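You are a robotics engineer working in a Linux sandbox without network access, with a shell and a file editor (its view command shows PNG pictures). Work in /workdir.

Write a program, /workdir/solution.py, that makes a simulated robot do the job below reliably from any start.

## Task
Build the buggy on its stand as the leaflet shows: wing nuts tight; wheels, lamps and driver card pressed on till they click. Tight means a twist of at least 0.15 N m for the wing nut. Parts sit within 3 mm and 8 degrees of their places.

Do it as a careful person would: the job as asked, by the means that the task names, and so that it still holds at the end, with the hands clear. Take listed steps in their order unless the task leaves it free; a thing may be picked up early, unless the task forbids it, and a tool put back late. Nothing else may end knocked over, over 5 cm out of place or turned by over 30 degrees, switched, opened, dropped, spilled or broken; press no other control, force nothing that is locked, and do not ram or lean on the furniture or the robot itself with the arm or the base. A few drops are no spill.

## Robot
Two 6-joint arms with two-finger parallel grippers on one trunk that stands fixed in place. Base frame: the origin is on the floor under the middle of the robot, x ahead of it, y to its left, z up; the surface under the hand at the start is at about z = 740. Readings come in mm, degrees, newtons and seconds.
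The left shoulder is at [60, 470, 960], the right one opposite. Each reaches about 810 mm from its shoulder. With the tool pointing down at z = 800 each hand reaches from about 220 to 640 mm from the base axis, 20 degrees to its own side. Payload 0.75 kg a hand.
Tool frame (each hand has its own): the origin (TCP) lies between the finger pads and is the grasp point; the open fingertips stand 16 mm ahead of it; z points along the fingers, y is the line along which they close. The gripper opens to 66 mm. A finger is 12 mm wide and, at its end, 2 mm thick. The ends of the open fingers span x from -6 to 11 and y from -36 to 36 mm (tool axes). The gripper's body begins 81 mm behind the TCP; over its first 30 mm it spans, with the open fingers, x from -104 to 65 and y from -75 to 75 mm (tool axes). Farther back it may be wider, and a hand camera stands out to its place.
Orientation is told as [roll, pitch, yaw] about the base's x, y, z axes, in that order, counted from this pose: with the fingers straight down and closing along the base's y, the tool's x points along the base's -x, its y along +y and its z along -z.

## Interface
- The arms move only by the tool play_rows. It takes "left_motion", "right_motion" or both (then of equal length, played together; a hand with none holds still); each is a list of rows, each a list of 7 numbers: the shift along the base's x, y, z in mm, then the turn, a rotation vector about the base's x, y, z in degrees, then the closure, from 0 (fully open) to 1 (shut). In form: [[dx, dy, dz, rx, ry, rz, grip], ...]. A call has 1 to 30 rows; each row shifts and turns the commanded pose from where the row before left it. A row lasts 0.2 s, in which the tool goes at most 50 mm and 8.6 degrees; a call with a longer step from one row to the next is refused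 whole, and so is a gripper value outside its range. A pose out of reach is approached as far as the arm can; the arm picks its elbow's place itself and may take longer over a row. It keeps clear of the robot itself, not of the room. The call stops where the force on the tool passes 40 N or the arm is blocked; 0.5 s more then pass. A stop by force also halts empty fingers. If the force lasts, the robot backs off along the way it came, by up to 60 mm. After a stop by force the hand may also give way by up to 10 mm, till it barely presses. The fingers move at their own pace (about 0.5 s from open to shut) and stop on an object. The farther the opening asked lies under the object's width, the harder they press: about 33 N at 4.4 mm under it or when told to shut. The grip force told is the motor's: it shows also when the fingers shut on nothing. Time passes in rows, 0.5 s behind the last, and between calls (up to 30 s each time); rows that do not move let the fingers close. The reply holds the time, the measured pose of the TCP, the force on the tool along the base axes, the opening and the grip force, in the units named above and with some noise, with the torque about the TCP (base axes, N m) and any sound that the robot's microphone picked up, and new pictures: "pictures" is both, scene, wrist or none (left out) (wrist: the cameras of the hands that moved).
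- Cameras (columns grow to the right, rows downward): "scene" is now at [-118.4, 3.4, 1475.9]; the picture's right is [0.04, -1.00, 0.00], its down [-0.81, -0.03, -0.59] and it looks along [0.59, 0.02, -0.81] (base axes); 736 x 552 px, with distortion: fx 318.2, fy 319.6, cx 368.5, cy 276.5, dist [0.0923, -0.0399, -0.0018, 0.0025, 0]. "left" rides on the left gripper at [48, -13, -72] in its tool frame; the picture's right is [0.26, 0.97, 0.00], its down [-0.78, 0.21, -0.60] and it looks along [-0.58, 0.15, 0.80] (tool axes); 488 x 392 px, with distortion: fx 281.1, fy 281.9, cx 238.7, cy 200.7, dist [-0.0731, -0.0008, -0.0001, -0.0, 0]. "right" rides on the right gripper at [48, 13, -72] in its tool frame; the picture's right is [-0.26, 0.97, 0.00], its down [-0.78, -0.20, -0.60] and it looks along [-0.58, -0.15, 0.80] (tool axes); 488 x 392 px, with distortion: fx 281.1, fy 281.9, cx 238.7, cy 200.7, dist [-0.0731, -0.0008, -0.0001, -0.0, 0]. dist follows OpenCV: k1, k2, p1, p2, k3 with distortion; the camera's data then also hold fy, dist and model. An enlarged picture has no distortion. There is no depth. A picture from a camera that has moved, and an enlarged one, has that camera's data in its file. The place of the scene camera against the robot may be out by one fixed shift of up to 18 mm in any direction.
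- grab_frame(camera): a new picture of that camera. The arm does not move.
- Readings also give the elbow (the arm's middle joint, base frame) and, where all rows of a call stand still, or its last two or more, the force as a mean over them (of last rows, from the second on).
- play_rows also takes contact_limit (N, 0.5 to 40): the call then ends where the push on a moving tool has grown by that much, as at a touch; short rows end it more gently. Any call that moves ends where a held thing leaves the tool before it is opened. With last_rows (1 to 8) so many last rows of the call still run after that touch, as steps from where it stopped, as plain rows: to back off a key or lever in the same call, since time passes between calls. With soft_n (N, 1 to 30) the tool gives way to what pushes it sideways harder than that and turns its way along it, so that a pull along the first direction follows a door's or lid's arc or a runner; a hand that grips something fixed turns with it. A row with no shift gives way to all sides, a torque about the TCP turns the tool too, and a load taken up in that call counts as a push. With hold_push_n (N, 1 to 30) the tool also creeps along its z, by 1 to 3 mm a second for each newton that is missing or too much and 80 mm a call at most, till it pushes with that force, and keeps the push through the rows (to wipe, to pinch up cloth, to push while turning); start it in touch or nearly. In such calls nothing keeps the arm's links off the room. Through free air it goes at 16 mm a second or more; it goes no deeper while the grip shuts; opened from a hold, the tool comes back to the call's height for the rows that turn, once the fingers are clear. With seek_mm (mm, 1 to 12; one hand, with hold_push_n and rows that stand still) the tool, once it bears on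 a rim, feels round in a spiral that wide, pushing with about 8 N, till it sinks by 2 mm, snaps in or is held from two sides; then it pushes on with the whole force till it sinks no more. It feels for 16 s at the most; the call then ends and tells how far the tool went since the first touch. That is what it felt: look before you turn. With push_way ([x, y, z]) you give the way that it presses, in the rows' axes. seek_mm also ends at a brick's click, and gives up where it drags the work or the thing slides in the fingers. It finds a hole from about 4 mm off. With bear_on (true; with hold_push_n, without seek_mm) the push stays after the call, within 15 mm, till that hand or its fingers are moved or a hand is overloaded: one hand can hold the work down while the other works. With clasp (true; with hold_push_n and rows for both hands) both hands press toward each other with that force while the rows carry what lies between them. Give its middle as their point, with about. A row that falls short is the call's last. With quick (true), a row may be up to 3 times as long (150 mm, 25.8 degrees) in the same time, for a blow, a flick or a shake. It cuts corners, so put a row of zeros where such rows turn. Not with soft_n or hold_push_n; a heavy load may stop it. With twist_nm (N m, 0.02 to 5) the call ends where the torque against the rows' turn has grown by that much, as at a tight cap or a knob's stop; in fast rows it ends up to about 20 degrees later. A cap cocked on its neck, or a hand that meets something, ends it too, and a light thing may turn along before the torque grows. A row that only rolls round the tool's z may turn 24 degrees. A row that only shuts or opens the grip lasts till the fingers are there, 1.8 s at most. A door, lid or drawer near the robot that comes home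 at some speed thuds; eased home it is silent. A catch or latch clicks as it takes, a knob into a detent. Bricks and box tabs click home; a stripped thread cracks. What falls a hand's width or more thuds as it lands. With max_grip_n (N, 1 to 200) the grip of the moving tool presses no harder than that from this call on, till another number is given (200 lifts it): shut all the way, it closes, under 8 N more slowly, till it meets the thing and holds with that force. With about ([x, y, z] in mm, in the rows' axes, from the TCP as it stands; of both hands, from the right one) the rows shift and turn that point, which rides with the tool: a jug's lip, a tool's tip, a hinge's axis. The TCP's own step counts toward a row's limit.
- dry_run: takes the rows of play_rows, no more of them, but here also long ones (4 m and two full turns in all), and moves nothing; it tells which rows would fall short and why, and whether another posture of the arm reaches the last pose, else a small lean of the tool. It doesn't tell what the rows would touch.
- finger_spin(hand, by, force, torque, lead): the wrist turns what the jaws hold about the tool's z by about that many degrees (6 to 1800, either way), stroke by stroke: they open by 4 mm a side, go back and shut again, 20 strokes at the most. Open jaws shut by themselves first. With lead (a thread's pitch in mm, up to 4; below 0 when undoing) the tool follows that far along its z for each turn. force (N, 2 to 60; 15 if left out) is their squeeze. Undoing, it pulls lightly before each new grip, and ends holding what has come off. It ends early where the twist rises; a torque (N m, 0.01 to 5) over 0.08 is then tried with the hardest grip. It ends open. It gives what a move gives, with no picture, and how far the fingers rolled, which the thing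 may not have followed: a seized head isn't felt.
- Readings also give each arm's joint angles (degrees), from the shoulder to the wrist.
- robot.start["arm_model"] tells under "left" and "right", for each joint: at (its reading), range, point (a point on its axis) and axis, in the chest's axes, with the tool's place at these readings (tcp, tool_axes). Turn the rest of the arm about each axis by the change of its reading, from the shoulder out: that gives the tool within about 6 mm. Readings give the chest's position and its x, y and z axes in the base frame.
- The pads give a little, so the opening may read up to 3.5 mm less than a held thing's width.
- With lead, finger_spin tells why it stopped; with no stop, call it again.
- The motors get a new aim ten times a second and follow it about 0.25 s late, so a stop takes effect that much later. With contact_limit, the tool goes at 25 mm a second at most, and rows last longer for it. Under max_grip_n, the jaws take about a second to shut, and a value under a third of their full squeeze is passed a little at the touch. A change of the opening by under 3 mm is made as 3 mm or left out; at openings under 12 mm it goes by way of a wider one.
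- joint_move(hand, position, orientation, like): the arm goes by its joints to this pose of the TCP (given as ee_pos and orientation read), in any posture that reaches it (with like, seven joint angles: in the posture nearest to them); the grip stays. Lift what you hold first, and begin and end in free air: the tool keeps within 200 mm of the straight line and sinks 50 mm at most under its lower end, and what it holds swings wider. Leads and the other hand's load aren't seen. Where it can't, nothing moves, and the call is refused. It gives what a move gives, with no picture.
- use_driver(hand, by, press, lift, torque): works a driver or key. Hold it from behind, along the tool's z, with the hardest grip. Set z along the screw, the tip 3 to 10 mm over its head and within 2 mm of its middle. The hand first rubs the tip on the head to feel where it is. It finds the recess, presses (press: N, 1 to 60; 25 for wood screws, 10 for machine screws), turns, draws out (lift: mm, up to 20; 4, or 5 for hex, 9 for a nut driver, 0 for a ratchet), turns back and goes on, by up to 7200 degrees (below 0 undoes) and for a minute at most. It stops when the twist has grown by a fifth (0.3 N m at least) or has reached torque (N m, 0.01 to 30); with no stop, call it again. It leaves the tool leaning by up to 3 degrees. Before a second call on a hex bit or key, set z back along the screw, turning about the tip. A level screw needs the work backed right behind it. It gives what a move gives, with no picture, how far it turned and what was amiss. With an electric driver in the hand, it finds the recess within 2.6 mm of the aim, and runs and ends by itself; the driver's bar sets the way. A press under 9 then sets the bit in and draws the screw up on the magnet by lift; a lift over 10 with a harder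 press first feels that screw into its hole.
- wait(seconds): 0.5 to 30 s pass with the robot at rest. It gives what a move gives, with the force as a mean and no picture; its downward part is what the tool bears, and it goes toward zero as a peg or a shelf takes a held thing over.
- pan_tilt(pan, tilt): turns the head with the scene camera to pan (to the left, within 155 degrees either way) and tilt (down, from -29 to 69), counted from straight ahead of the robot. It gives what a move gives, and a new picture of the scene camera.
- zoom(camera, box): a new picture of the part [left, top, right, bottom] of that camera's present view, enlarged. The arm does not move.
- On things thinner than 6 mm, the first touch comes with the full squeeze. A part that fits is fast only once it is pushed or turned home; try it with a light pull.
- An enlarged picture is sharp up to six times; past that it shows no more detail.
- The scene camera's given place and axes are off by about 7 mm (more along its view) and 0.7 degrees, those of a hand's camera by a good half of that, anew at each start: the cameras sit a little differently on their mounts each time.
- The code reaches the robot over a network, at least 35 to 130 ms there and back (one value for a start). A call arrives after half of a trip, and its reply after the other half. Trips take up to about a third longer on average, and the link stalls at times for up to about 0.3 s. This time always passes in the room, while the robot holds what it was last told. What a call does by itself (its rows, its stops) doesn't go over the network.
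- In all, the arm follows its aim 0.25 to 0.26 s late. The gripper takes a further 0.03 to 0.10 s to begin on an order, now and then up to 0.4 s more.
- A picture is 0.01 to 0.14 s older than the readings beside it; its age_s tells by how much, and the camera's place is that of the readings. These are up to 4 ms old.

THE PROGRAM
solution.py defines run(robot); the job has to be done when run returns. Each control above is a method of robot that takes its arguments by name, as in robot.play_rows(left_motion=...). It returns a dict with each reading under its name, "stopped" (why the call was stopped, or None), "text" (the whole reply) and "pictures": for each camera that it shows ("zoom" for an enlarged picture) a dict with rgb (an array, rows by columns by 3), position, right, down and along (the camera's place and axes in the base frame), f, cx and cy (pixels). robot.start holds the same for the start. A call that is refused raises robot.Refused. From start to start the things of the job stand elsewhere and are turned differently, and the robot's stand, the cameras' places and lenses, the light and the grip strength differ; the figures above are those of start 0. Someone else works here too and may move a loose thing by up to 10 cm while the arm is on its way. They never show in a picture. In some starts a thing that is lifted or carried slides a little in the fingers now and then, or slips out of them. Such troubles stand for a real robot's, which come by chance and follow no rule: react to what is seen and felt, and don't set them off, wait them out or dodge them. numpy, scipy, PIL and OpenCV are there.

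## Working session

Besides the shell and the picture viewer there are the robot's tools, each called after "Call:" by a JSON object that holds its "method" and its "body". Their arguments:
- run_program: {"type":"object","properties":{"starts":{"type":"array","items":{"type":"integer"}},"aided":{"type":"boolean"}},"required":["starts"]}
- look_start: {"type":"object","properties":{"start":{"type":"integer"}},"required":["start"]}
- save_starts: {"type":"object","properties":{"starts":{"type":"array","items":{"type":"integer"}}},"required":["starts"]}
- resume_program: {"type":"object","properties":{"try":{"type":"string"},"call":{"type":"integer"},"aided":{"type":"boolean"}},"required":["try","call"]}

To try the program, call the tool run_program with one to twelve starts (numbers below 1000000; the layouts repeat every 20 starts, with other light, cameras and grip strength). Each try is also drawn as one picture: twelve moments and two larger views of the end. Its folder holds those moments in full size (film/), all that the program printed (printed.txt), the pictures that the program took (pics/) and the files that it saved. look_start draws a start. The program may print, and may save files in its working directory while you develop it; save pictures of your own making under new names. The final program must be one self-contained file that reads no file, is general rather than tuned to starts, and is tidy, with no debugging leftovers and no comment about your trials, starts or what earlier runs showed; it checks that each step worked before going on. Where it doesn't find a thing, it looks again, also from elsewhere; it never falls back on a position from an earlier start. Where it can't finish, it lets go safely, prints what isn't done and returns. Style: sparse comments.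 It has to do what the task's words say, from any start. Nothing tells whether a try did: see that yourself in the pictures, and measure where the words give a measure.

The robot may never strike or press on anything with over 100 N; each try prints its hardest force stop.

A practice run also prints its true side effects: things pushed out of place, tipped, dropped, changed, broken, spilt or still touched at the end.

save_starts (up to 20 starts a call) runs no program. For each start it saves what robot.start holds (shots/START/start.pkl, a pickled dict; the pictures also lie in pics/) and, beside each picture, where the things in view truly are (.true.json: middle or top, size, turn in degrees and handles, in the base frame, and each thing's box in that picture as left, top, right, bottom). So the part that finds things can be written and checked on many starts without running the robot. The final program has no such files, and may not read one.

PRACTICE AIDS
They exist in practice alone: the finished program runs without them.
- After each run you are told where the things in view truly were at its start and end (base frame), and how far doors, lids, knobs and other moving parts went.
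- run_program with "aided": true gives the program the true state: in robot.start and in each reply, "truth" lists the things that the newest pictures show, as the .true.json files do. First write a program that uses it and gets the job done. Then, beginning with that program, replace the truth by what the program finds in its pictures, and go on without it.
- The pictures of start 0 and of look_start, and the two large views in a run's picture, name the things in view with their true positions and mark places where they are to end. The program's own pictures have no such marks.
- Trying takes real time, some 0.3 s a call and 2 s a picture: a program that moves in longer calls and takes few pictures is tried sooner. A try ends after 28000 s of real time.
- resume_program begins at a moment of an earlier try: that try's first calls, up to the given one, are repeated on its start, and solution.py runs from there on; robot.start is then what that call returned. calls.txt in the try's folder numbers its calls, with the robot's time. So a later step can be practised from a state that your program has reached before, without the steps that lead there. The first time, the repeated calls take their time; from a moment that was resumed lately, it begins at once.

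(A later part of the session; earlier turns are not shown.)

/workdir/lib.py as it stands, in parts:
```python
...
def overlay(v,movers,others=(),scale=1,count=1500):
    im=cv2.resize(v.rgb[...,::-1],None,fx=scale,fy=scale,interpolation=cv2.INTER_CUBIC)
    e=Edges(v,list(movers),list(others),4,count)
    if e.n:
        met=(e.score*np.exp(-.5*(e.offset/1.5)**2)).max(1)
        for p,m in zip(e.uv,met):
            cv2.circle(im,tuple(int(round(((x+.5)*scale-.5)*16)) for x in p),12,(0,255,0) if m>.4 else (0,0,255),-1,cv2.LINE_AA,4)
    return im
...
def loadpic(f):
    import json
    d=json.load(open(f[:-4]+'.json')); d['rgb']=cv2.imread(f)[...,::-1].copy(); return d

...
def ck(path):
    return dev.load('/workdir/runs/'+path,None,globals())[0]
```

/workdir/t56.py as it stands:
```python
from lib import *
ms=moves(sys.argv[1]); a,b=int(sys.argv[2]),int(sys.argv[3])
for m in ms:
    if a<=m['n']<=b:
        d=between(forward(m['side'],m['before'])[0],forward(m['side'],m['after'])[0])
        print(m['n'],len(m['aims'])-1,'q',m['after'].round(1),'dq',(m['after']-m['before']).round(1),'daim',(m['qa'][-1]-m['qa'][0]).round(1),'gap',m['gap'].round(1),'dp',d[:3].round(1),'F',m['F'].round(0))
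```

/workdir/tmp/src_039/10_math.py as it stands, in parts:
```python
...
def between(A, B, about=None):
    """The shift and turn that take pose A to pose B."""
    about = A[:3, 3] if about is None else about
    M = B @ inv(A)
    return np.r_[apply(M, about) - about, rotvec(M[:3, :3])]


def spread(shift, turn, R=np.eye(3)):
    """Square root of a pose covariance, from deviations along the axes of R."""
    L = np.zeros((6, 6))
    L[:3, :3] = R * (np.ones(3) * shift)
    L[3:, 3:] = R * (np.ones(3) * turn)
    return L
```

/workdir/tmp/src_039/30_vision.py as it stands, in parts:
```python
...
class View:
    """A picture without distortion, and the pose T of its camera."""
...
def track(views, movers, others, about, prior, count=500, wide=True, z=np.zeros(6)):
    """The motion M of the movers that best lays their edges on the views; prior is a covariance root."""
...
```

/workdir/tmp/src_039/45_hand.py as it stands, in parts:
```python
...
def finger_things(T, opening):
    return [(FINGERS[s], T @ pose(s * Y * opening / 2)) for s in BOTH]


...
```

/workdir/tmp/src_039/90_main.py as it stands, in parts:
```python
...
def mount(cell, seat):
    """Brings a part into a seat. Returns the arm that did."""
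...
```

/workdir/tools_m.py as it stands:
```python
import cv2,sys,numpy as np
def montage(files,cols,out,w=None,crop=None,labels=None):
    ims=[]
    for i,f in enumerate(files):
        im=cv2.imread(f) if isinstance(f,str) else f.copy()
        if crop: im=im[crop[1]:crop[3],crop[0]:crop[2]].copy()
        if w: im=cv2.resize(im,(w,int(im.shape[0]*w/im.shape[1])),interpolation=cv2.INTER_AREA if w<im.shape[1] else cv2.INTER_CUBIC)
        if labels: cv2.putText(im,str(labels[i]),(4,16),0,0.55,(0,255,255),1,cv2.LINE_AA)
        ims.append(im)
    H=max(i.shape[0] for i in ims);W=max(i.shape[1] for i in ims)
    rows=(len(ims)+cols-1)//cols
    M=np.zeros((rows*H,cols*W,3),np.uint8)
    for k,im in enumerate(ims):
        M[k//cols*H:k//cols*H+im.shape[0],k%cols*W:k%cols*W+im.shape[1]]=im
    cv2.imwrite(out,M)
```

View /workdir/tmp/a.png

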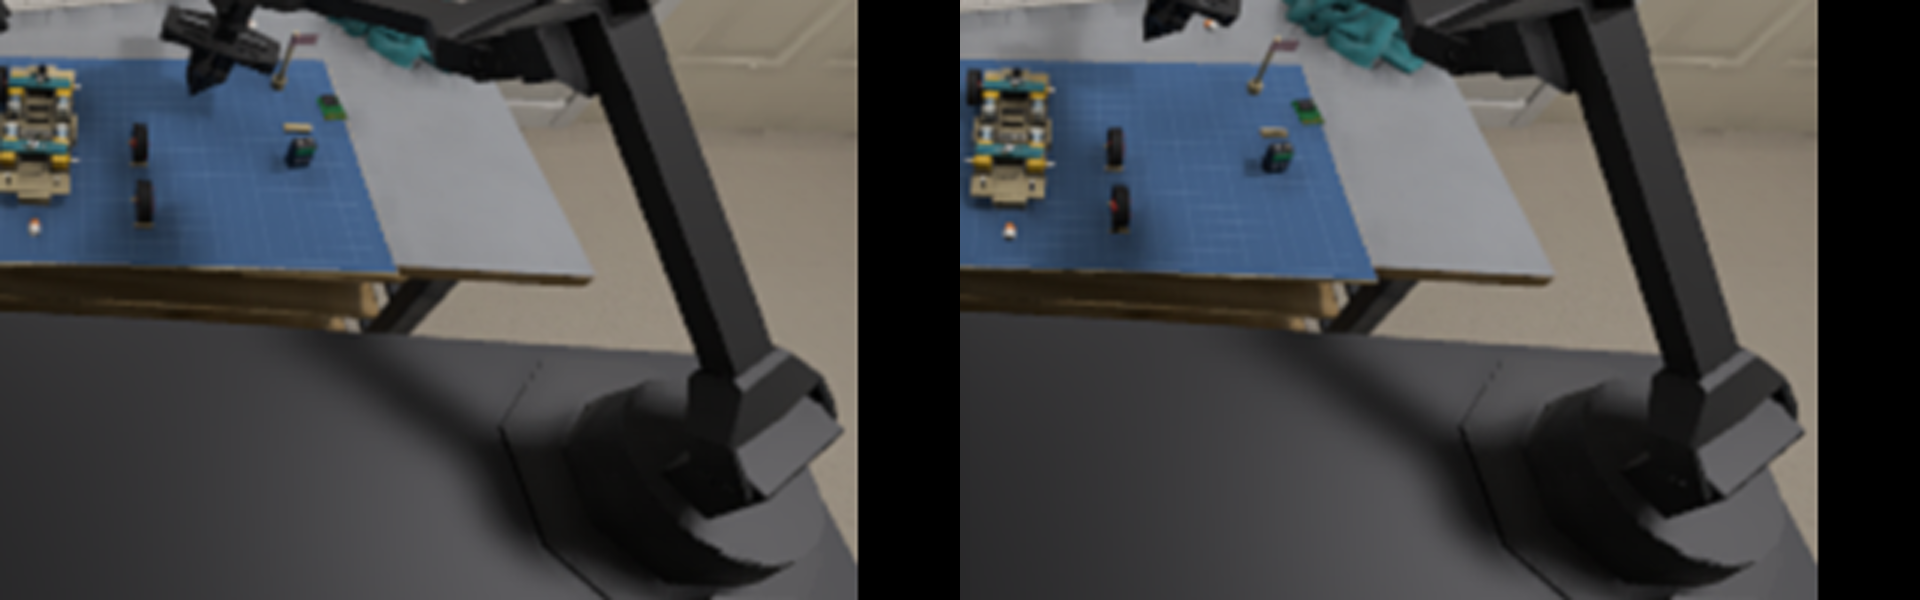

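```bash
cd /workdir; grep -h " mount " runs/03[5-9]*/log.txt | cut -c1-70; cat > t82.py <<'EOF'
from lib import *
import json
run=sys.argv[1]; cell=ck(run+'/'+sys.argv[2]); ims=[]
for a in sys.argv[3:]:
    name,f,op=a.split(':'); arm=[x for x in cell.arms if x.name==name][0]
    pic=loadpic(glob.glob('/workdir/runs/'+run+'/pics/'+f+'*.png')[0]); v=View(pic,arm.mount); fg=finger_things(np.eye(4),float(op))
    fit=track([v],fg,[],arm.mount[:3,3],spread(4,.6)); print(a,between(np.eye(4),fit.M,arm.mount[:3,3]),fit.quality,fit.points,pic['f'],arm.mount[:3,3])
    ims.append(overlay(v,fg,[],1.3))
montage(ims,3,'/workdir/tmp/a.png')
EOF
ls runs/039_start43/pics | head -12; ./r t82.py 039_start43 ck_548.pkl right:000_right:65.9 right:604_zoom:0 left:000_left:65.9 left:630_zoom:0 left:581_zoom:66 left:597_zoom:52
```

```text
0 0s mount left [-2.1 -0.8 4.0 0.1 -0.2 0.2] 0.90
0 0s mount right [-1.1 0.5 -1.0 -0.1 -0.8 -0.6] 0.89
0 0s mount left [1.8 -1.7 -4.6 0.5 -0.5 0.1] 0.90
0 0s mount right [5.3 2.9 -3.1 -0.3 -0.5 -0.1] 0.87
0 0s mount left [-6.7 0.4 5.9 0.1 -0.5 -0.1] 0.90
0 0s mount right [0.7 -2.9 -4.1 -0.1 -0.6 0.1] 0.86
0 0s mount left [-2.0 0.8 -0.7 0.8 -0.7 -0.1] 0.90
0 0s mount right [1.2 -0.7 5.1 0.4 -0.3 0.1] 0.86
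0 0s mount left [2.1 -3.5 -3.0 -0.0 -0.9 0.6] 0.88
0 0s mount right [0.5 1.2 3.1 0.0 -0.1 -0.0] 0.93
0 0s mount left [-1.6 0.6 2.1 0.6 -0.5 0.3] 0.88
0 0s mount right [7.2 4.6 -4.8 0.0 -0.8 -0.3] 0.84
0 0s mount left [2.2 0.7 -1.8 -0.1 -0.4 0.2] 0.82
0 0s mount right [-2.4 -2.2 7.9 -0.2 -0.6 0.1] 0.92
0 0s mount left [1.4 1.9 -2.6 0.5 -0.4 0.3] 0.91
0 0s mount right [-3.8 -0.0 1.7 -0.1 -0.1 -0.3] 0.88
0 0s mount left [3.0 -5.2 1.7 0.5 -0.5 0.1] 0.92
0 0s mount right [5.5 5.8 -1.3 -0.4 -0.5 0.1] 0.86
0 0s mount left [-0.5 7.2 -2.2 0.3 -0.5 -0.2] 0.82
0 0s mount right [-0.9 -5.9 0.0 -0.2 -0.6 -0.5] 0.93
0 0s mount left [8.0 -1.6 -6.3 0.1 -0.3 0.5] 0.88
0 0s mount right [0.3 -5.3 2.2 -0.5 -0.5 -0.4] 0.90
0 0s mount left [6.1 -1.6 -7.1 0.5 -0.8 0.0] 0.90
0 0s mount right [-3.8 -1.9 1.7 -0.2 -0.3 -0.2] 0.87
0 0s mount left [6.2 2.2 -5.2 0.3 -0.5 0.5] 0.84
0 0s mount right [-5.2 0.4 6.1 -0.8 -0.8 -0.4] 0.94
0 0s mount left [-0.6 0.9 2.3 0.3 -0.6 0.2] 0.94
0 0s mount right [-2.0 -0.1 -2.4 -0.1 -0.2 0.1] 0.84
0 0s mount left [-0.2 1.8 -7.6 0.4 -0.4 0.3] 0.90
0 0s mount right [5.8 1.4 -5.9 -0.4 -0.4 -0.1] 0.87
0 0s mount left [-2.2 4.5 4.4 0.1 -0.6 0.4] 0.88
0 0s mount right [-0.6 -0.1 3.7 -0.2 -0.4 -0.1] 0.89
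0 0s mount left [2.6 -0.4 -7.8 0.3 -0.3 0.6] 0.91
0 0s mount right [-1.6 0.4 -1.2 0.3 -0.3 1.1] 0.86
0 0s mount left [-5.9 3.0 2.6 0.5 0.0 -0.0] 0.93
0 0s mount right [2.2 4.2 2.2 -0.4 0.1 -0.3] 0.92
0 0s mount left [-1.8 -0.2 6.3 0.5 -0.2 0.4] 0.93
0 0s mount right [0.6 -4.9 -1.4 0.2 -0.1 0.1] 0.92
0 0s mount left [5.6 -1.1 -3.6 -0.1 -0.4 0.3] 0.92
0 0s mount right [-4.6 -2.9 8.3 -0.1 -0.4 -0.5] 0.88
000_left.json
000_left.png
000_right.json
000_right.png
000_scene.json
000_scene.png
006_scene.json
006_scene.png
007_zoom.json
007_zoom.png
008_zoom.json
008_zoom.png
right:000_right:65.9 [ 0.04  0.2  -0.1   0.09 -0.    0.06] 0.8630564562870586 284.0 281.1 [ 50.4   12.03 -71.23]
right:604_zoom:0 [-0.73 -2.34  0.2   0.18  0.72 -0.14] 0.6624197485844077 85.0 246.9 [ 50.4   12.03 -71.23]
left:000_left:65.9 [ 0.1   0.07 -0.15  0.04 -0.02  0.03] 0.9059109345876251 297.0 281.1 [ 45.64 -12.46 -64.73]
left:630_zoom:0 [-0.7   0.1  -0.23  0.05  0.07 -0.01] 0.6786969638647482 98.0 246.9 [ 45.64 -12.46 -64.73]
left:581_zoom:66 [ 0.02  0.25 -0.07  0.1  -0.02  0.11] 0.7254268042455055 288.0 246.9 [ 45.64 -12.46 -64.73]
left:597_zoom:52 [-1.38  0.59  3.03  0.11  0.07  0.09] 0.5917525662020466 276.0 246.9 [ 45.64 -12.46 -64.73]
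```

View /workdir/tmp/a.png

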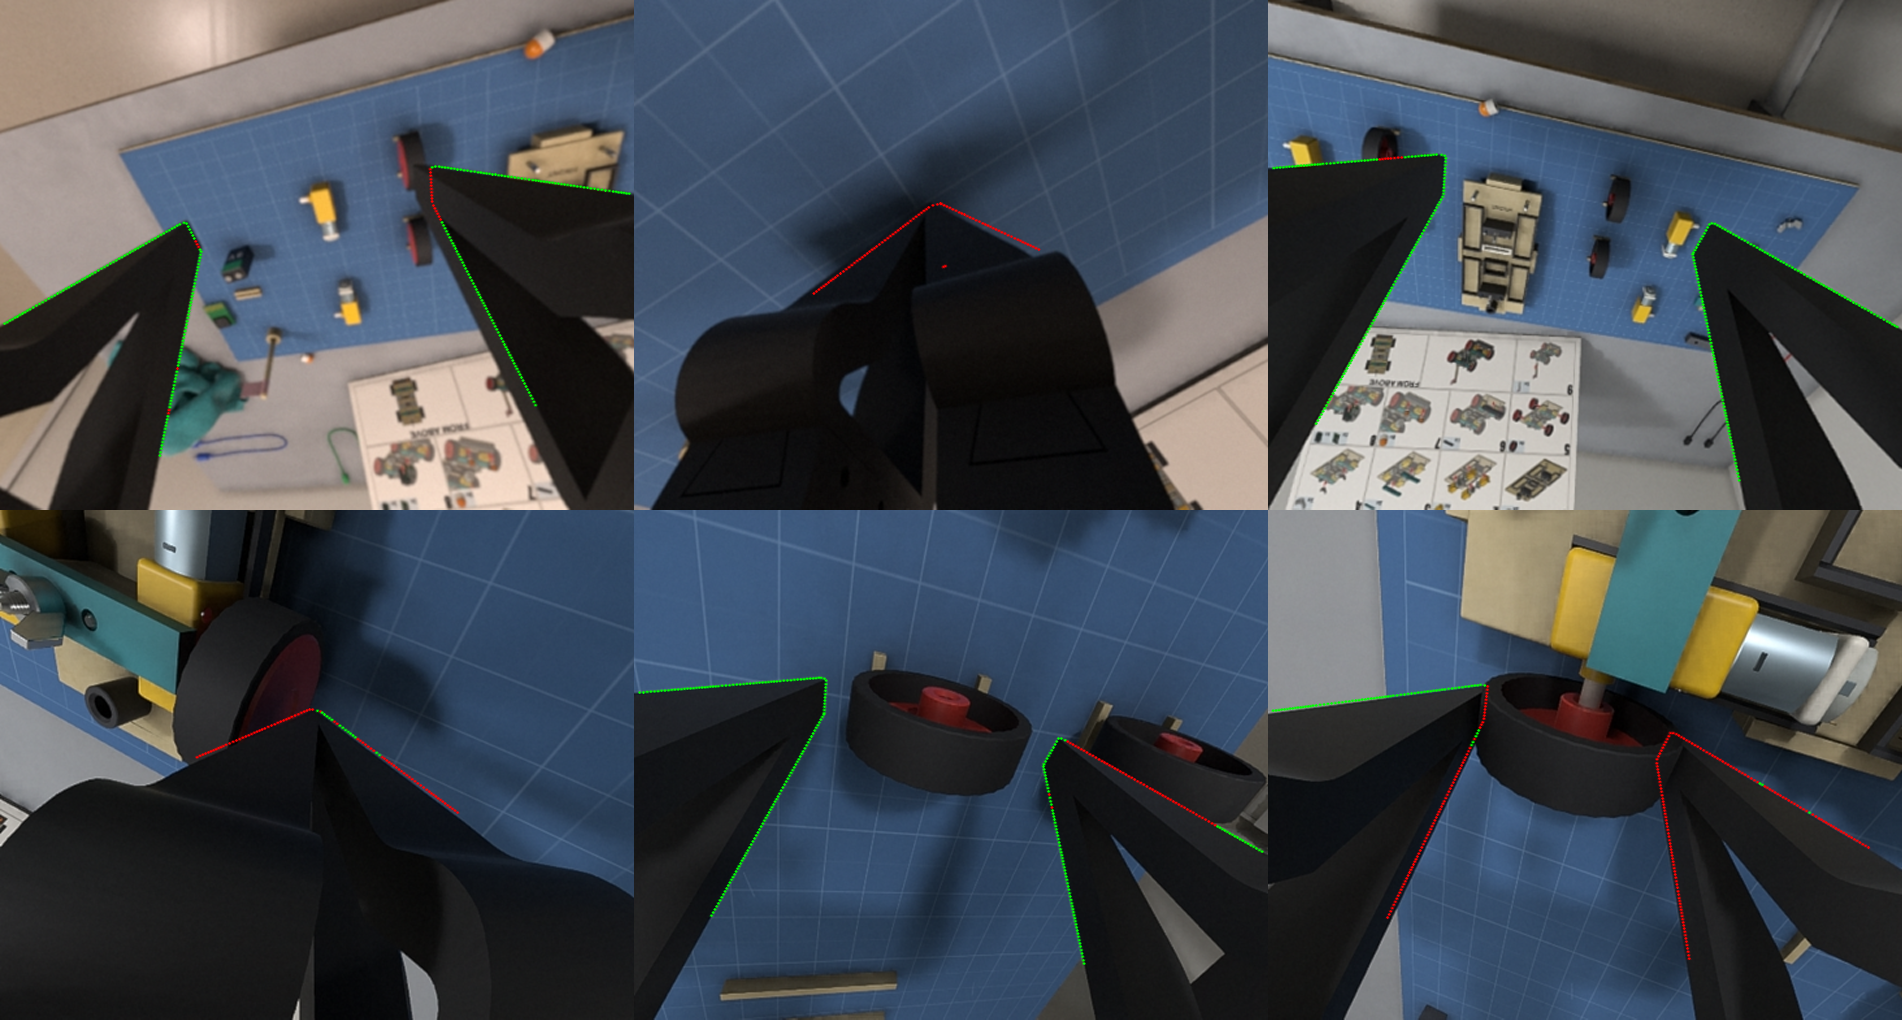

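```bash
cd /workdir; awk '$1>=763 && $1<=826' runs/039_start43/log.txt | grep -vE " (key|load) " | cut -c1-200 | head -50; ./r t56.py 039_start43 788 803
```

```text
763 1184s push 15 gone [1.4 -3.6 -0.6] F [-2.5 12.3 -1.4] [2.5 0.4 -0.5] [-1.0 14.1 9.0]
765 1185s push 18 gone [-6.8 -19.4 0.6] F [1.3 6.1 -0.9] [1.5 1.5 0.4] [-3.1 19.2 9.5]
769 1191s TROUBLE the rear left wheel does not go home
776 1202s BOARD SLID [-5.3 -20.0 0.1 -0.0 0.0 -0.4]
776 1202s survey [('wheel', 0.79), ('wheel', 0.74), ('wheel', 0.69), ('_', 0.66), ('_', 0.53), ('driver card', 0.81), ('_', 0.44), ('lamp', 0.81), ('lamp', 0.66), ('flag mast', 0.78), ('_', 0.62), ('b
776 1202s CHECKPOINT in rear left wheel real 2188
777 1202s look left [-4.3 1.6 0.1 0.1 0.1 0.2] [5.7 3.4 0.6 0.2 0.2 0.6] 0.64 536.77 0
777 1202s chassis [-0.2 0.2 0.0 0.0 0.0 -1.8] 0.00 0
777 1202s PLACED rear left wheel [0.0 -0.0 0.0 0.0 0.0 0.0] out 0.00 0.00 0
777 1202s PLACED rear left wheel [0.0 4.0 0.0 0.0 0.0 0.0] out 4.00 0.00 0
777 1202s PLACED rear left wheel [0.0 8.0 0.0 0.0 0.0 0.0] out 8.00 0.00 0
779 1214s look left [1.5 -0.7 -0.5 -0.0 -0.1 -0.2] [1.3 1.0 0.5 0.2 0.2 0.2] 0.65 360.29 0
779 1214s chassis [-0.1 0.3 -0.5 0.1 -0.1 -1.9] 0.49 417.83
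779 1214s PLACED rear left wheel [-0.3 1.4 0.4 0.8 0.2 0.6] out 1.65 0.52 90.01
779 1214s PLACED rear left wheel [-0.2 1.5 0.4 1.0 0.2 0.8] out 1.80 0.51 89.74
779 1214s PLACED rear left wheel [0.2 8.6 0.1 -0.2 0.0 -0.1] out 8.63 0.03 99.00
779 1214s thumb left 1.45 [84.5 67.7 32.2] lean 25.00
781 1216s look left [0.7 -0.4 -0.6 -0.0 -0.1 -0.1] [0.6 0.6 0.5 0.1 0.1 0.2] 0.77 228.89 0
783 1218s look left [0.0 -0.0 -0.2 -0.0 -0.0 -0.1] [0.4 0.3 0.3 0.1 0.1 0.1] 0.73 187.11 0
787 1222s thumb off [-2.9 -0.2 -0.4 0.1 0.4 -0.3]
788 1223s thumb right 0.03 [84.5 -215.0 0.0] lean 0.00
791 1228s look right [1.8 -0.9 1.8 -0.2 0.2 0.0] [1.1 0.9 0.6 0.2 0.2 0.2] 0.39 202.90 10
794 1231s look right [1.0 0.1 1.0 0.0 -0.0 -0.1] [0.7 0.7 0.5 0.2 0.2 0.1] 0.46 190.77 0
803 1242s thumb off [40.8 -65.7 186.5 5.8 9.8 -28.6]
805 1243s push 6 gone [0.7 -1.5 -1.3] F [-0.5 6.6 2.1] [18.5 8.4 0.6] [29.8 -78.2 154.8]
807 1245s push 9 gone [0.7 -1.6 -1.4] F [-8.0 12.2 2.6] [21.4 7.0 1.2] [29.3 -78.3 153.6]
809 1247s push 12 gone [-0.1 -5.3 -1.3] F [-8.5 15.1 2.1] [21.2 7.3 1.2] [27.3 -72.7 154.6]
811 1249s push 15 gone [-5.4 -14.7 -0.2] F [-7.1 12.8 2.0] [8.2 2.0 -1.5] [24.3 -66.8 155.1]
818 1254s look left [5.8 -0.7 1.0 -0.1 -0.0 0.3] [3.2 3.1 0.4 0.1 0.1 0.6] 0.54 227.35 4
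818 1254s chassis [-0.3 -0.9 0.2 -0.1 -0.0 -2.2] 0.12 254.17
818 1254s PLACED rear left wheel [-0.7 -1.8 0.8 -0.2 -0.7 -0.9] out -1.52 0.15 147.77
818 1254s PLACED rear left wheel [-0.9 2.7 0.2 -0.0 -0.3 1.1] out 3.05 0.06 135.82
818 1254s PLACED rear left wheel [0.8 5.7 -0.4 1.2 -0.7 -1.8] out 6.21 0.04 119.87
821 1258s look left [-0.5 0.4 -0.6 -0.0 0.0 -0.1] [0.6 0.6 0.5 0.1 0.1 0.2] 0.46 383.72 0
821 1258s chassis [-0.2 -0.0 -0.2 -0.0 -0.2 -1.8] 0.16 441.77
821 1258s PLACED rear left wheel [-0.0 -0.0 0.1 0.5 0.9 -0.2] out 0.13 0.05 82.76
821 1258s PLACED rear left wheel [-0.0 6.6 0.0 -0.2 0.0 -0.7] out 6.80 0.01 80.31
821 1258s PLACED rear left wheel [0.0 8.5 0.0 -0.1 -0.0 -0.2] out 8.61 0.01 156.94
825 1264s look right [0.4 -0.5 1.2 -0.1 0.2 0.1] [1.1 0.8 0.6 0.2 0.2 0.2] 0.33 226.23 10
825 1264s chassis [-0.1 0.3 0.0 0.0 0.0 -1.8] 0.00 0
825 1264s PLACED rear left wheel [-0.0 -0.0 0.0 0.0 0.0 0.0] out 0.00 0.00 0
825 1264s PLACED rear left wheel [-0.0 4.0 0.0 0.0 0.0 0.0] out 4.00 0.00 0
825 1264s PLACED rear left wheel [-0.0 8.0 0.0 0.0 0.0 0.0] out 8.00 0.00 0
825 1264s TROUBLE the rear left wheel is not in its seat
788 1 q [29.7 52.3 61.4 27.6 59.6 21.8] dq [ 0.2 -0.   0.1 -0.1 -0.3  0.1] daim [ 0.9 -0.1 -0.1  0.3 -0.3  0. ] gap [ 2.4 -0.3 -1.4  1.1 -0.6  0.1] dp [-0.4 -1.2 -0.5] F [-5.  6.  2.]
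789 22 q [ 21.9  59.6  17.7   9.9 106.5 -71.7] dq [ 27.2  72.1 -80.8   2.9  16.5 -66.8] daim [ 37.4  67.9 -54.6   0.1 -16.1 -85.1] gap [ 11.1  -7.1  41.1 -10.  -39.2 -17.9] dp [ 207.2  246.3 -159. ] F [-10.  -4.   1.]
792 30 q [ 21.9  61.1  14.5   9.9 108.4 -71.4] dq [ 0.   1.5 -3.2  0.1  1.9  0.2] daim [-1.   0.6  0.5  1.   0.4  1.3] gap [ 10.1  -8.   44.8  -9.  -40.7 -16.8] dp [-0.4 -0.1  1.2] F [-4. -1. -0.]
793 5 q [ 22.4  55.3  32.2   8.9  97.  -74.7] dq [  0.5  -5.7  17.7  -1.  -11.5  -3.3] daim [ 1.1  1.6  1.6 -1.  -3.7 -1.1] gap [ 10.7  -0.7  28.7  -8.9 -32.9 -14.6] dp [ -3.9   1.6 -33.4] F [24. 10. -0.]
795 30 q [ 21.5  60.5  15.8  10.2 107.8 -71. ] dq [ -0.9   5.1 -16.4   1.3  10.8   3.7] daim [-3.2 -1.6 -4.6  2.8  8.1  3.2] gap [  8.4  -7.4  40.5  -7.4 -35.6 -15.1] dp [ 5.  -4.7 33.3] F [-10.  -4.  -0.]
796 12 q [ 23.9  52.3  41.6   7.6  89.8 -78.1] dq [  2.4  -8.1  25.7  -2.6 -18.   -7.1] daim [ 3.2  1.9  4.8 -2.8 -8.6 -3.4] gap [  9.2   2.7  19.6  -7.7 -26.2 -11.3] dp [-13.6  12.6 -52.4] F [22.  9. -1.]
797 14 q [ 21.2  58.9  16.7  10.5 107.3 -71.3] dq [ -2.7   6.6 -24.8   2.9  17.5   6.8] daim [-0.   0.2 -0.3 -0.   0.2  0. ] gap [ 11.9  -3.7  44.1 -10.5 -43.5 -18.1] dp [ 14.6 -13.6  63.9] F [-11.  -4.  -1.]
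798 21 q [ 21.2  60.9  13.3  10.7 109.5 -70.7] dq [-0.   2.  -3.4  0.2  2.2  0.6] daim [ 0.   0.  -0.1 -0.   0.  -0. ] gap [ 11.9  -5.7  47.5 -10.7 -45.7 -18.7] dp [-1.1 -0.4 -2.7] F [ 0.  0. -1.]
799 21 q [ 21.2  61.7  11.2  10.8 110.3 -69.9] dq [ 0.   0.9 -2.1  0.1  0.8  0.9] daim [ 0.  0. -0. -0. -0. -0.] gap [ 11.9  -6.5  49.6 -10.9 -46.5 -19.6] dp [0.6 0.7 1.5] F [ 1.  1. -2.]
800 21 q [ 21.1  61.7  11.2  11.  110.3 -69.5] dq [-0.2 -0.   0.   0.2  0.   0.4] daim [ 0. -0.  0. -0. -0. -0.] gap [ 12.1  -6.5  49.6 -11.  -46.6 -20. ] dp [ 0.4 -1.   0.4] F [ 2.  2. -2.]
801 21 q [ 20.9  61.8  11.2  11.1 110.7 -69.5] dq [-0.2  0.   0.   0.1  0.4 -0. ] daim [ 0. -0.  0. -0. -0. -0.] gap [ 12.3  -6.5  49.6 -11.2 -46.9 -20. ] dp [-0.6 -1.8 -0.2] F [ 3.  2. -3.]
802 21 q [ 20.7  61.4  11.2  11.4 110.8 -69. ] dq [-0.2 -0.3  0.   0.2  0.1  0.5] daim [ 0. -0.  0. -0. -0. -0.] gap [ 12.4  -6.2  49.6 -11.4 -47.  -20.5] dp [ 0.2 -1.1  3.5] F [ 1.  1. -5.]
803 1 q [ 20.7  61.4  11.2  11.4 110.9 -69. ] dq [-0.   0.   0.   0.   0.1 -0. ] daim [ 0.   0.4 -0.1 -0.  -0.3  0. ] gap [ 12.5  -5.8  49.5 -11.4 -47.5 -20.5] dp [-0.2 -0.2 -0. ] F [ 2.  2. -3.]
```

```bash
cd /workdir; ./r t56.py 039_start48 608 640; awk '$1>=607 && $1<=623' runs/039_start48/log.txt | cut -c1-200
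```

```text
608 19 q [ -4.6 -16.5 112.9   0.1  83.3  -4.3] dq [-43.4 -62.7  51.9 -29.8  24.8 -29.6] daim [-43.5 -62.   52.7 -30.3  25.2 -30.1] gap [-0.1  0.  -0.2 -0.1  0.1 -0.3] dp [-144.1  464.2  167.1] F [ 2. -1.  4.]
609 18 q [32.6 50.9 65.7 46.5 53.3  8.7] dq [ 36.6  67.3 -47.1  46.5 -30.1  12.8] daim [ 36.9  66.5 -47.1  47.4 -30.7  12.8] gap [-0.1 -0.9 -0.2  0.9 -0.6 -0.4] dp [ 168.6  438.1 -214.4] F [-12.  -8.   2.]
612 6 q [34.  54.2 62.7 46.6 51.7 10.4] dq [ 1.3  3.3 -3.   0.  -1.6  1.7] daim [ 1.8  3.8 -4.  -0.5 -0.9  2.2] gap [ 0.4 -0.5 -1.3  0.4  0.   0.1] dp [  0.7  14.3 -17.7] F [-13. -11.   3.]
615 3 q [33.9 54.8 61.7 45.9 51.8 11.3] dq [-0.   0.6 -1.  -0.6  0.1  0.9] daim [ 0.5  0.5 -1.  -0.2  0.1  0.7] gap [ 0.9 -0.6 -1.2  0.9 -0.  -0. ] dp [ 2.9  0.3 -1.5] F [-16. -14.   4.]
616 1 q [33.9 55.1 61.2 46.  52.3 11.2] dq [-0.   0.3 -0.5  0.   0.4 -0.1] daim [ 0.5  0.1 -0.4  0.3  0.  -0.4] gap [ 1.5 -0.7 -1.2  1.1 -0.4 -0.3] dp [ 0.2  0.4 -0.1] F [-15. -16.   5.]
617 1 q [33.9 55.1 61.1 46.  52.3 10.9] dq [-0.   0.1 -0.1  0.1  0.  -0.3] daim [ 0.  -1.5  0.2  0.  -0.4 -0.1] gap [ 1.5 -2.2 -0.9  1.1 -0.8 -0.1] dp [0.4 0.2 0.1] F [ 2. -4. -4.]
618 1 q [33.9 55.  61.5 46.3 51.6 11. ] dq [ 0.  -0.1  0.4  0.2 -0.7  0.1] daim [ 0.  -0.2  0.8  0.  -0.2  0.6] gap [ 1.5 -2.3 -0.4  0.8 -0.3  0.5] dp [ 0.8 -0.  -0.4] F [15.  3. -5.]
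619 1 q [33.9 55.  61.5 46.3 51.8 11.4] dq [-0.  -0.   0.   0.   0.2  0.4] daim [ 0.  -0.1 -0.9  0.   0.6  0.1] gap [ 1.6 -2.3 -1.4  0.8  0.1  0.2] dp [-0.5 -0.1  0.5] F [-3. -7. -6.]
620 1 q [33.8 54.9 61.3 46.  52.2 11.2] dq [-0.  -0.1 -0.2 -0.3  0.4 -0.2] daim [ 0.  -0.  -0.3  0.   0.1 -0.7] gap [ 1.7 -2.3 -1.4  1.1 -0.2 -0.3] dp [ 0.3 -0.3  1.5] F [-2. -7. -5.]
621 1 q [33.8 54.9 61.1 46.  52.2 10.7] dq [-0.   0.  -0.1  0.   0.1 -0.5] daim [ 0.   0.5 -0.   0.  -0.3 -0. ] gap [ 1.7 -1.8 -1.3  1.1 -0.5  0.2] dp [0.2 0.3 0.4] F [ -5. -10.  -3.]
622 1 q [33.8 54.9 60.6 45.7 52.2 11.3] dq [ 0.   0.  -0.5 -0.4 -0.1  0.6] daim [ 0.3  0.5 -1.  -0.3  0.1  0.7] gap [ 2.  -1.4 -1.7  1.2 -0.3  0.3] dp [2.4 0.9 2.3] F [-14. -16.  -1.]
623 1 q [34.  54.9 60.5 45.8 51.9 11.3] dq [ 0.1 -0.1 -0.1  0.1 -0.2  0.1] daim [ 0.9 -0.1 -0.1  0.3 -0.2  0.1] gap [ 2.8 -1.4 -1.7  1.4 -0.3  0.3] dp [0.3 1.7 1.5] F [-10. -16.  -1.]
624 14 q [25.4 34.1 93.   1.6 53.1 31.7] dq [ 30.1  50.6 -20.2   1.5 -30.1  36. ] daim [ 30.1  50.3 -20.7   1.7 -30.1  36.5] gap [ 0.  -0.3 -1.   0.2  0.2  0.2] dp [ 140.5 -221.1 -235.3] F [-5.  2.  2.]
626 5 q [24.9 37.  93.3  1.3 50.5 31.4] dq [-0.6  2.9  0.3 -0.2 -2.6 -0.3] daim [-1.   2.8  1.  -0.3 -2.9 -1. ] gap [-0.4 -0.4 -0.3  0.1 -0.2 -0.5] dp [  0.5   5.6 -24.2] F [-2.  0.  2.]
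628 1 q [24.9 37.5 93.1  1.4 50.  31.3] dq [-0.   0.5 -0.3  0.  -0.6 -0.1] daim [ 0.6  0.5 -1.  -0.1 -0.5 -0. ] gap [ 0.2 -0.4 -1.  -0.  -0.1 -0.4] dp [ 2.  -0.9 -2.7] F [-9.  5.  4.]
629 1 q [24.9 37.8 93.   1.3 49.6 31.3] dq [ 0.   0.3 -0.1 -0.  -0.4  0. ] daim [ 0.   0.4  0.   0.  -0.5 -0. ] gap [ 0.2 -0.2 -0.9  0.  -0.2 -0.4] dp [ 0.9 -0.5 -1.8] F [-10.   5.   5.]
630 1 q [24.9 37.8 93.   1.3 49.4 31.2] dq [-0.   0.   0.  -0.1 -0.1 -0.1] daim [ 0.1  2.2  1.2 -0.  -0.1 -0. ] gap [ 0.3  1.9  0.3  0.1 -0.2 -0.4] dp [ 0.3  0.1 -0.3] F [-1.  2. 25.]
631 1 q [34.1 54.9 60.  45.6 52.  11.5] dq [ 0.   0.  -0.1 -0.   0.   0.2] daim [ 1.   0.  -0.1  0.3 -0.2  0.1] gap [ 3.6 -1.4 -1.3  1.8 -0.5  0.1] dp [-0.   0.2  0.2] F [-12. -19.   1.]
632 1 q [24.9 37.8 93.   1.2 49.5 31.3] dq [0. 0. 0. 0. 0. 0.] daim [ 0.4 -0.  -0.1  0.2 -0.3  0. ] gap [ 0.7  1.8  0.3  0.3 -0.5 -0.4] dp [0. 0. 0.] F [-4.  4. 27.]
633 1 q [34.2 55.  59.8 45.5 51.9 11.7] dq [ 0.1 -0.  -0.1 -0.1 -0.1  0.2] daim [ 0.9 -0.  -0.1  0.3 -0.2  0.1] gap [ 4.4 -1.5 -1.3  2.2 -0.7 -0. ] dp [0.1 0.8 0.4] F [ -1. -16.   1.]
634 1 q [24.9 37.8 92.9  1.2 49.5 31.2] dq [0. 0. 0. 0. 0. 0.] daim [ 0.4 -0.  -0.1  0.2 -0.3  0. ] gap [ 1.1  1.8  0.2  0.5 -0.8 -0.3] dp [ 0.  0. -0.] F [-10.   8.  26.]
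635 1 q [34.2 54.9 59.9 45.6 51.8 11.7] dq [ 0.  -0.   0.1  0.  -0.1  0.1] daim [ 0.9 -0.  -0.1  0.3 -0.2  0.1] gap [ 5.4 -1.5 -1.4  2.3 -0.7  0.1] dp [0.  0.1 0.1] F [-10. -23.   1.]
636 1 q [24.9 37.8 92.9  1.2 49.5 31.2] dq [0. 0. 0. 0. 0. 0.] daim [ 0.4 -0.  -0.1  0.2 -0.3  0. ] gap [ 1.5  1.8  0.1  0.7 -1.1 -0.3] dp [ 0.  0. -0.] F [-8.  9. 29.]
637 1 q [34.4 54.9 59.5 46.1 51.8 11.7] dq [ 0.2  0.  -0.4  0.5 -0.   0.1] daim [ 0.9 -0.  -0.1  0.3 -0.2  0.1] gap [ 6.1 -1.5 -1.1  2.1 -0.9  0.1] dp [0.2 3.3 3.2] F [ -3. -22.   2.]
638 1 q [24.9 37.9 92.8  1.2 49.6 31.2] dq [-0.   0.  -0.1 -0.   0.1 -0. ] daim [ 0.4 -0.  -0.1  0.2 -0.3  0. ] gap [ 1.9  1.7  0.1  0.8 -1.4 -0.3] dp [0.3 0.  0.1] F [-1.  6. 30.]
639 1 q [34.5 54.8 59.5 46.3 51.5 11.6] dq [ 0.  -0.  -0.   0.3 -0.1 -0.2] daim [ 0.9 -0.  -0.1  0.3 -0.2  0.1] gap [ 7.  -1.4 -1.3  2.2 -0.8  0.3] dp [0.1 1.2 1. ] F [ -7. -26.   4.]
640 2 q [34.4 55.  59.  46.1 52.2 11.7] dq [-0.1  0.2 -0.5 -0.2  0.7  0.1] daim [-5.7  0.2  0.6 -1.7  1.1 -0.4] gap [ 1.4 -1.4 -0.1  0.7 -0.4 -0.2] dp [ 0.4 -0.8  0.7] F [-2. -6.  2.]
607 957s look left [0.8 -1.7 -2.0 0.1 -0.1 0.0] [0.7 0.7 0.5 0.2 0.2 0.2] 0.36 312.38 10
607 957s chassis [0.6 -0.3 0.5 0.1 -0.1 1.7] 0.44 421.32
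607 957s PLACED rear right wheel [-0.0 -1.6 -0.4 2.6 -1.0 0.7] out 2.19 0.62 71.53
607 957s thumb right 1.47 [85.2 -68.2 32.2] lean 38.00
611 967s look right [0.8 -14.2 0.5 0.1 0.0 0.2] [8.8 8.1 0.6 0.2 0.2 1.6] 0.47 232.32 7
614 969s look right [0.3 -0.2 0.2 0.0 0.0 -0.0] [0.4 0.4 0.4 0.1 0.1 0.1] 0.40 214.75 10
622 977s thumb off [9.1 -10.0 1.8 -0.4 -0.7 -0.5]
623 978s thumb left 0.00 [85.2 215.0 0.0] lean 0.00
```

```bash
cd /workdir; cat > t79.py <<'EOF'
# t79.py RUN a b [cols]: zoom pictures of the calls a..b
from lib import *
d=glob.glob('/workdir/runs/'+sys.argv[1]+'*')[0]; a,b=int(sys.argv[2]),int(sys.argv[3])
fs=sorted(glob.glob(d+'/pics/*_zoom.png'),key=lambda f:int(os.path.basename(f).split('_')[0]))
ns=[int(l.split()[0]) for l in open(d+'/calls.txt') if l.split()[-1]=='zoom'][-len(fs):]
sel=[(n,f) for n,f in zip(ns,fs) if a<=n<=b]
montage([cv2.resize(cv2.imread(f),(488,392)) for n,f in sel],int(sys.argv[4]) if len(sys.argv)>4 else 4,'/workdir/tmp/a.png',labels=['%d %s'%(n,os.path.basename(f)[:-9]) for n,f in sel]); print(len(sel))
EOF
./r t79.py 039_start48 598 652 4; grep -E " look " runs/039_start48/log.txt | awk '$1>=540 && $1<=660' | cut -c1-130; grep -l dry_run runs/*/calls.txt | head
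```

```text
16
548 884s look left [3.4 -6.3 -0.8 -0.0 -0.1 -0.2] [3.2 3.1 0.4 0.1 0.1 0.6] 0.47 171.82 4
552 890s look left [-0.7 -19.0 -0.1 0.1 0.0 0.1] [8.3 8.1 0.5 0.1 0.1 1.6] 0.48 304.82 7
555 900s look right [-1.8 -1.4 0.2 0.2 -0.0 -0.2] [1.0 0.8 0.6 0.2 0.2 0.2] 0.72 408.38 0
557 903s look right [-0.3 -0.1 0.3 0.0 -0.0 0.0] [0.5 0.4 0.3 0.1 0.1 0.1] 0.73 407.82 0
559 905s look right [-0.4 -0.1 -0.0 0.0 -0.1 0.0] [0.4 0.4 0.3 0.1 0.1 0.1] 0.75 385.62 0
563 909s look right [0.1 -0.4 0.2 -0.0 0.0 -0.0] [0.4 0.4 0.3 0.1 0.1 0.1] 0.74 360.89 0
565 912s look right [0.8 -1.1 -0.7 0.2 -0.1 -0.1] [0.6 0.6 0.5 0.2 0.2 0.2] 0.53 382.28 0
567 914s look right [0.3 -0.3 -0.1 -0.0 -0.1 -0.0] [0.4 0.3 0.3 0.1 0.1 0.1] 0.58 373.64 0
570 915s look right [-0.0 -0.1 -0.2 0.0 -0.1 -0.0] [0.4 0.3 0.3 0.1 0.1 0.1] 0.59 318.62 0
572 917s look right [0.3 -1.6 -0.7 0.1 -0.1 -0.1] [0.3 0.3 0.3 0.1 0.1 0.1] 0.50 294.13 0
575 921s look left [-0.5 1.7 -0.2 -0.0 -0.0 0.2] [0.7 0.6 0.5 0.2 0.2 0.2] 0.73 318.30 0
577 923s look left [0.0 0.0 -0.0 0.0 -0.0 0.1] [0.4 0.3 0.3 0.1 0.1 0.1] 0.80 233.00 0
600 942s look right [0.1 -4.1 -0.6 -0.5 -0.1 -0.2] [8.0 8.3 0.4 0.1 0.1 1.6] 0.46 336.48 6
603 949s look right [-0.1 0.2 -1.0 -0.6 -0.3 -0.1] [0.7 0.7 0.5 0.2 0.2 0.2] 0.50 357.97 0
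607 957s look left [0.8 -1.7 -2.0 0.1 -0.1 0.0] [0.7 0.7 0.5 0.2 0.2 0.2] 0.36 312.38 10
611 967s look right [0.8 -14.2 0.5 0.1 0.0 0.2] [8.8 8.1 0.6 0.2 0.2 1.6] 0.47 232.32 7
614 969s look right [0.3 -0.2 0.2 0.0 0.0 -0.0] [0.4 0.4 0.4 0.1 0.1 0.1] 0.40 214.75 10
625 981s look left [-1.2 -2.6 -0.3 -0.1 -0.0 0.1] [1.2 0.9 0.5 0.2 0.2 0.2] 0.71 312.00 0
627 983s look left [-0.2 -0.2 0.0 -0.1 -0.0 -0.0] [0.4 0.4 0.3 0.1 0.1 0.1] 0.76 243.40 0
645 998s look right [-0.9 -3.9 0.1 0.2 0.0 0.0] [3.3 3.1 0.5 0.1 0.1 0.6] 0.40 257.48 10
648 1005s look right [-0.5 1.3 0.5 0.0 -0.1 -0.1] [0.6 0.6 0.5 0.1 0.1 0.1] 0.51 345.03 0
652 1014s look left [-0.3 0.9 -0.5 0.0 -0.0 -0.1] [0.7 0.8 0.5 0.2 0.2 0.2] 0.32 300.55 10
659 1038s look left [-1.8 5.5 -0.7 -0.0 0.2 0.4] [3.1 3.2 0.6 0.2 0.2 0.6] 0.50 378.86 0
```

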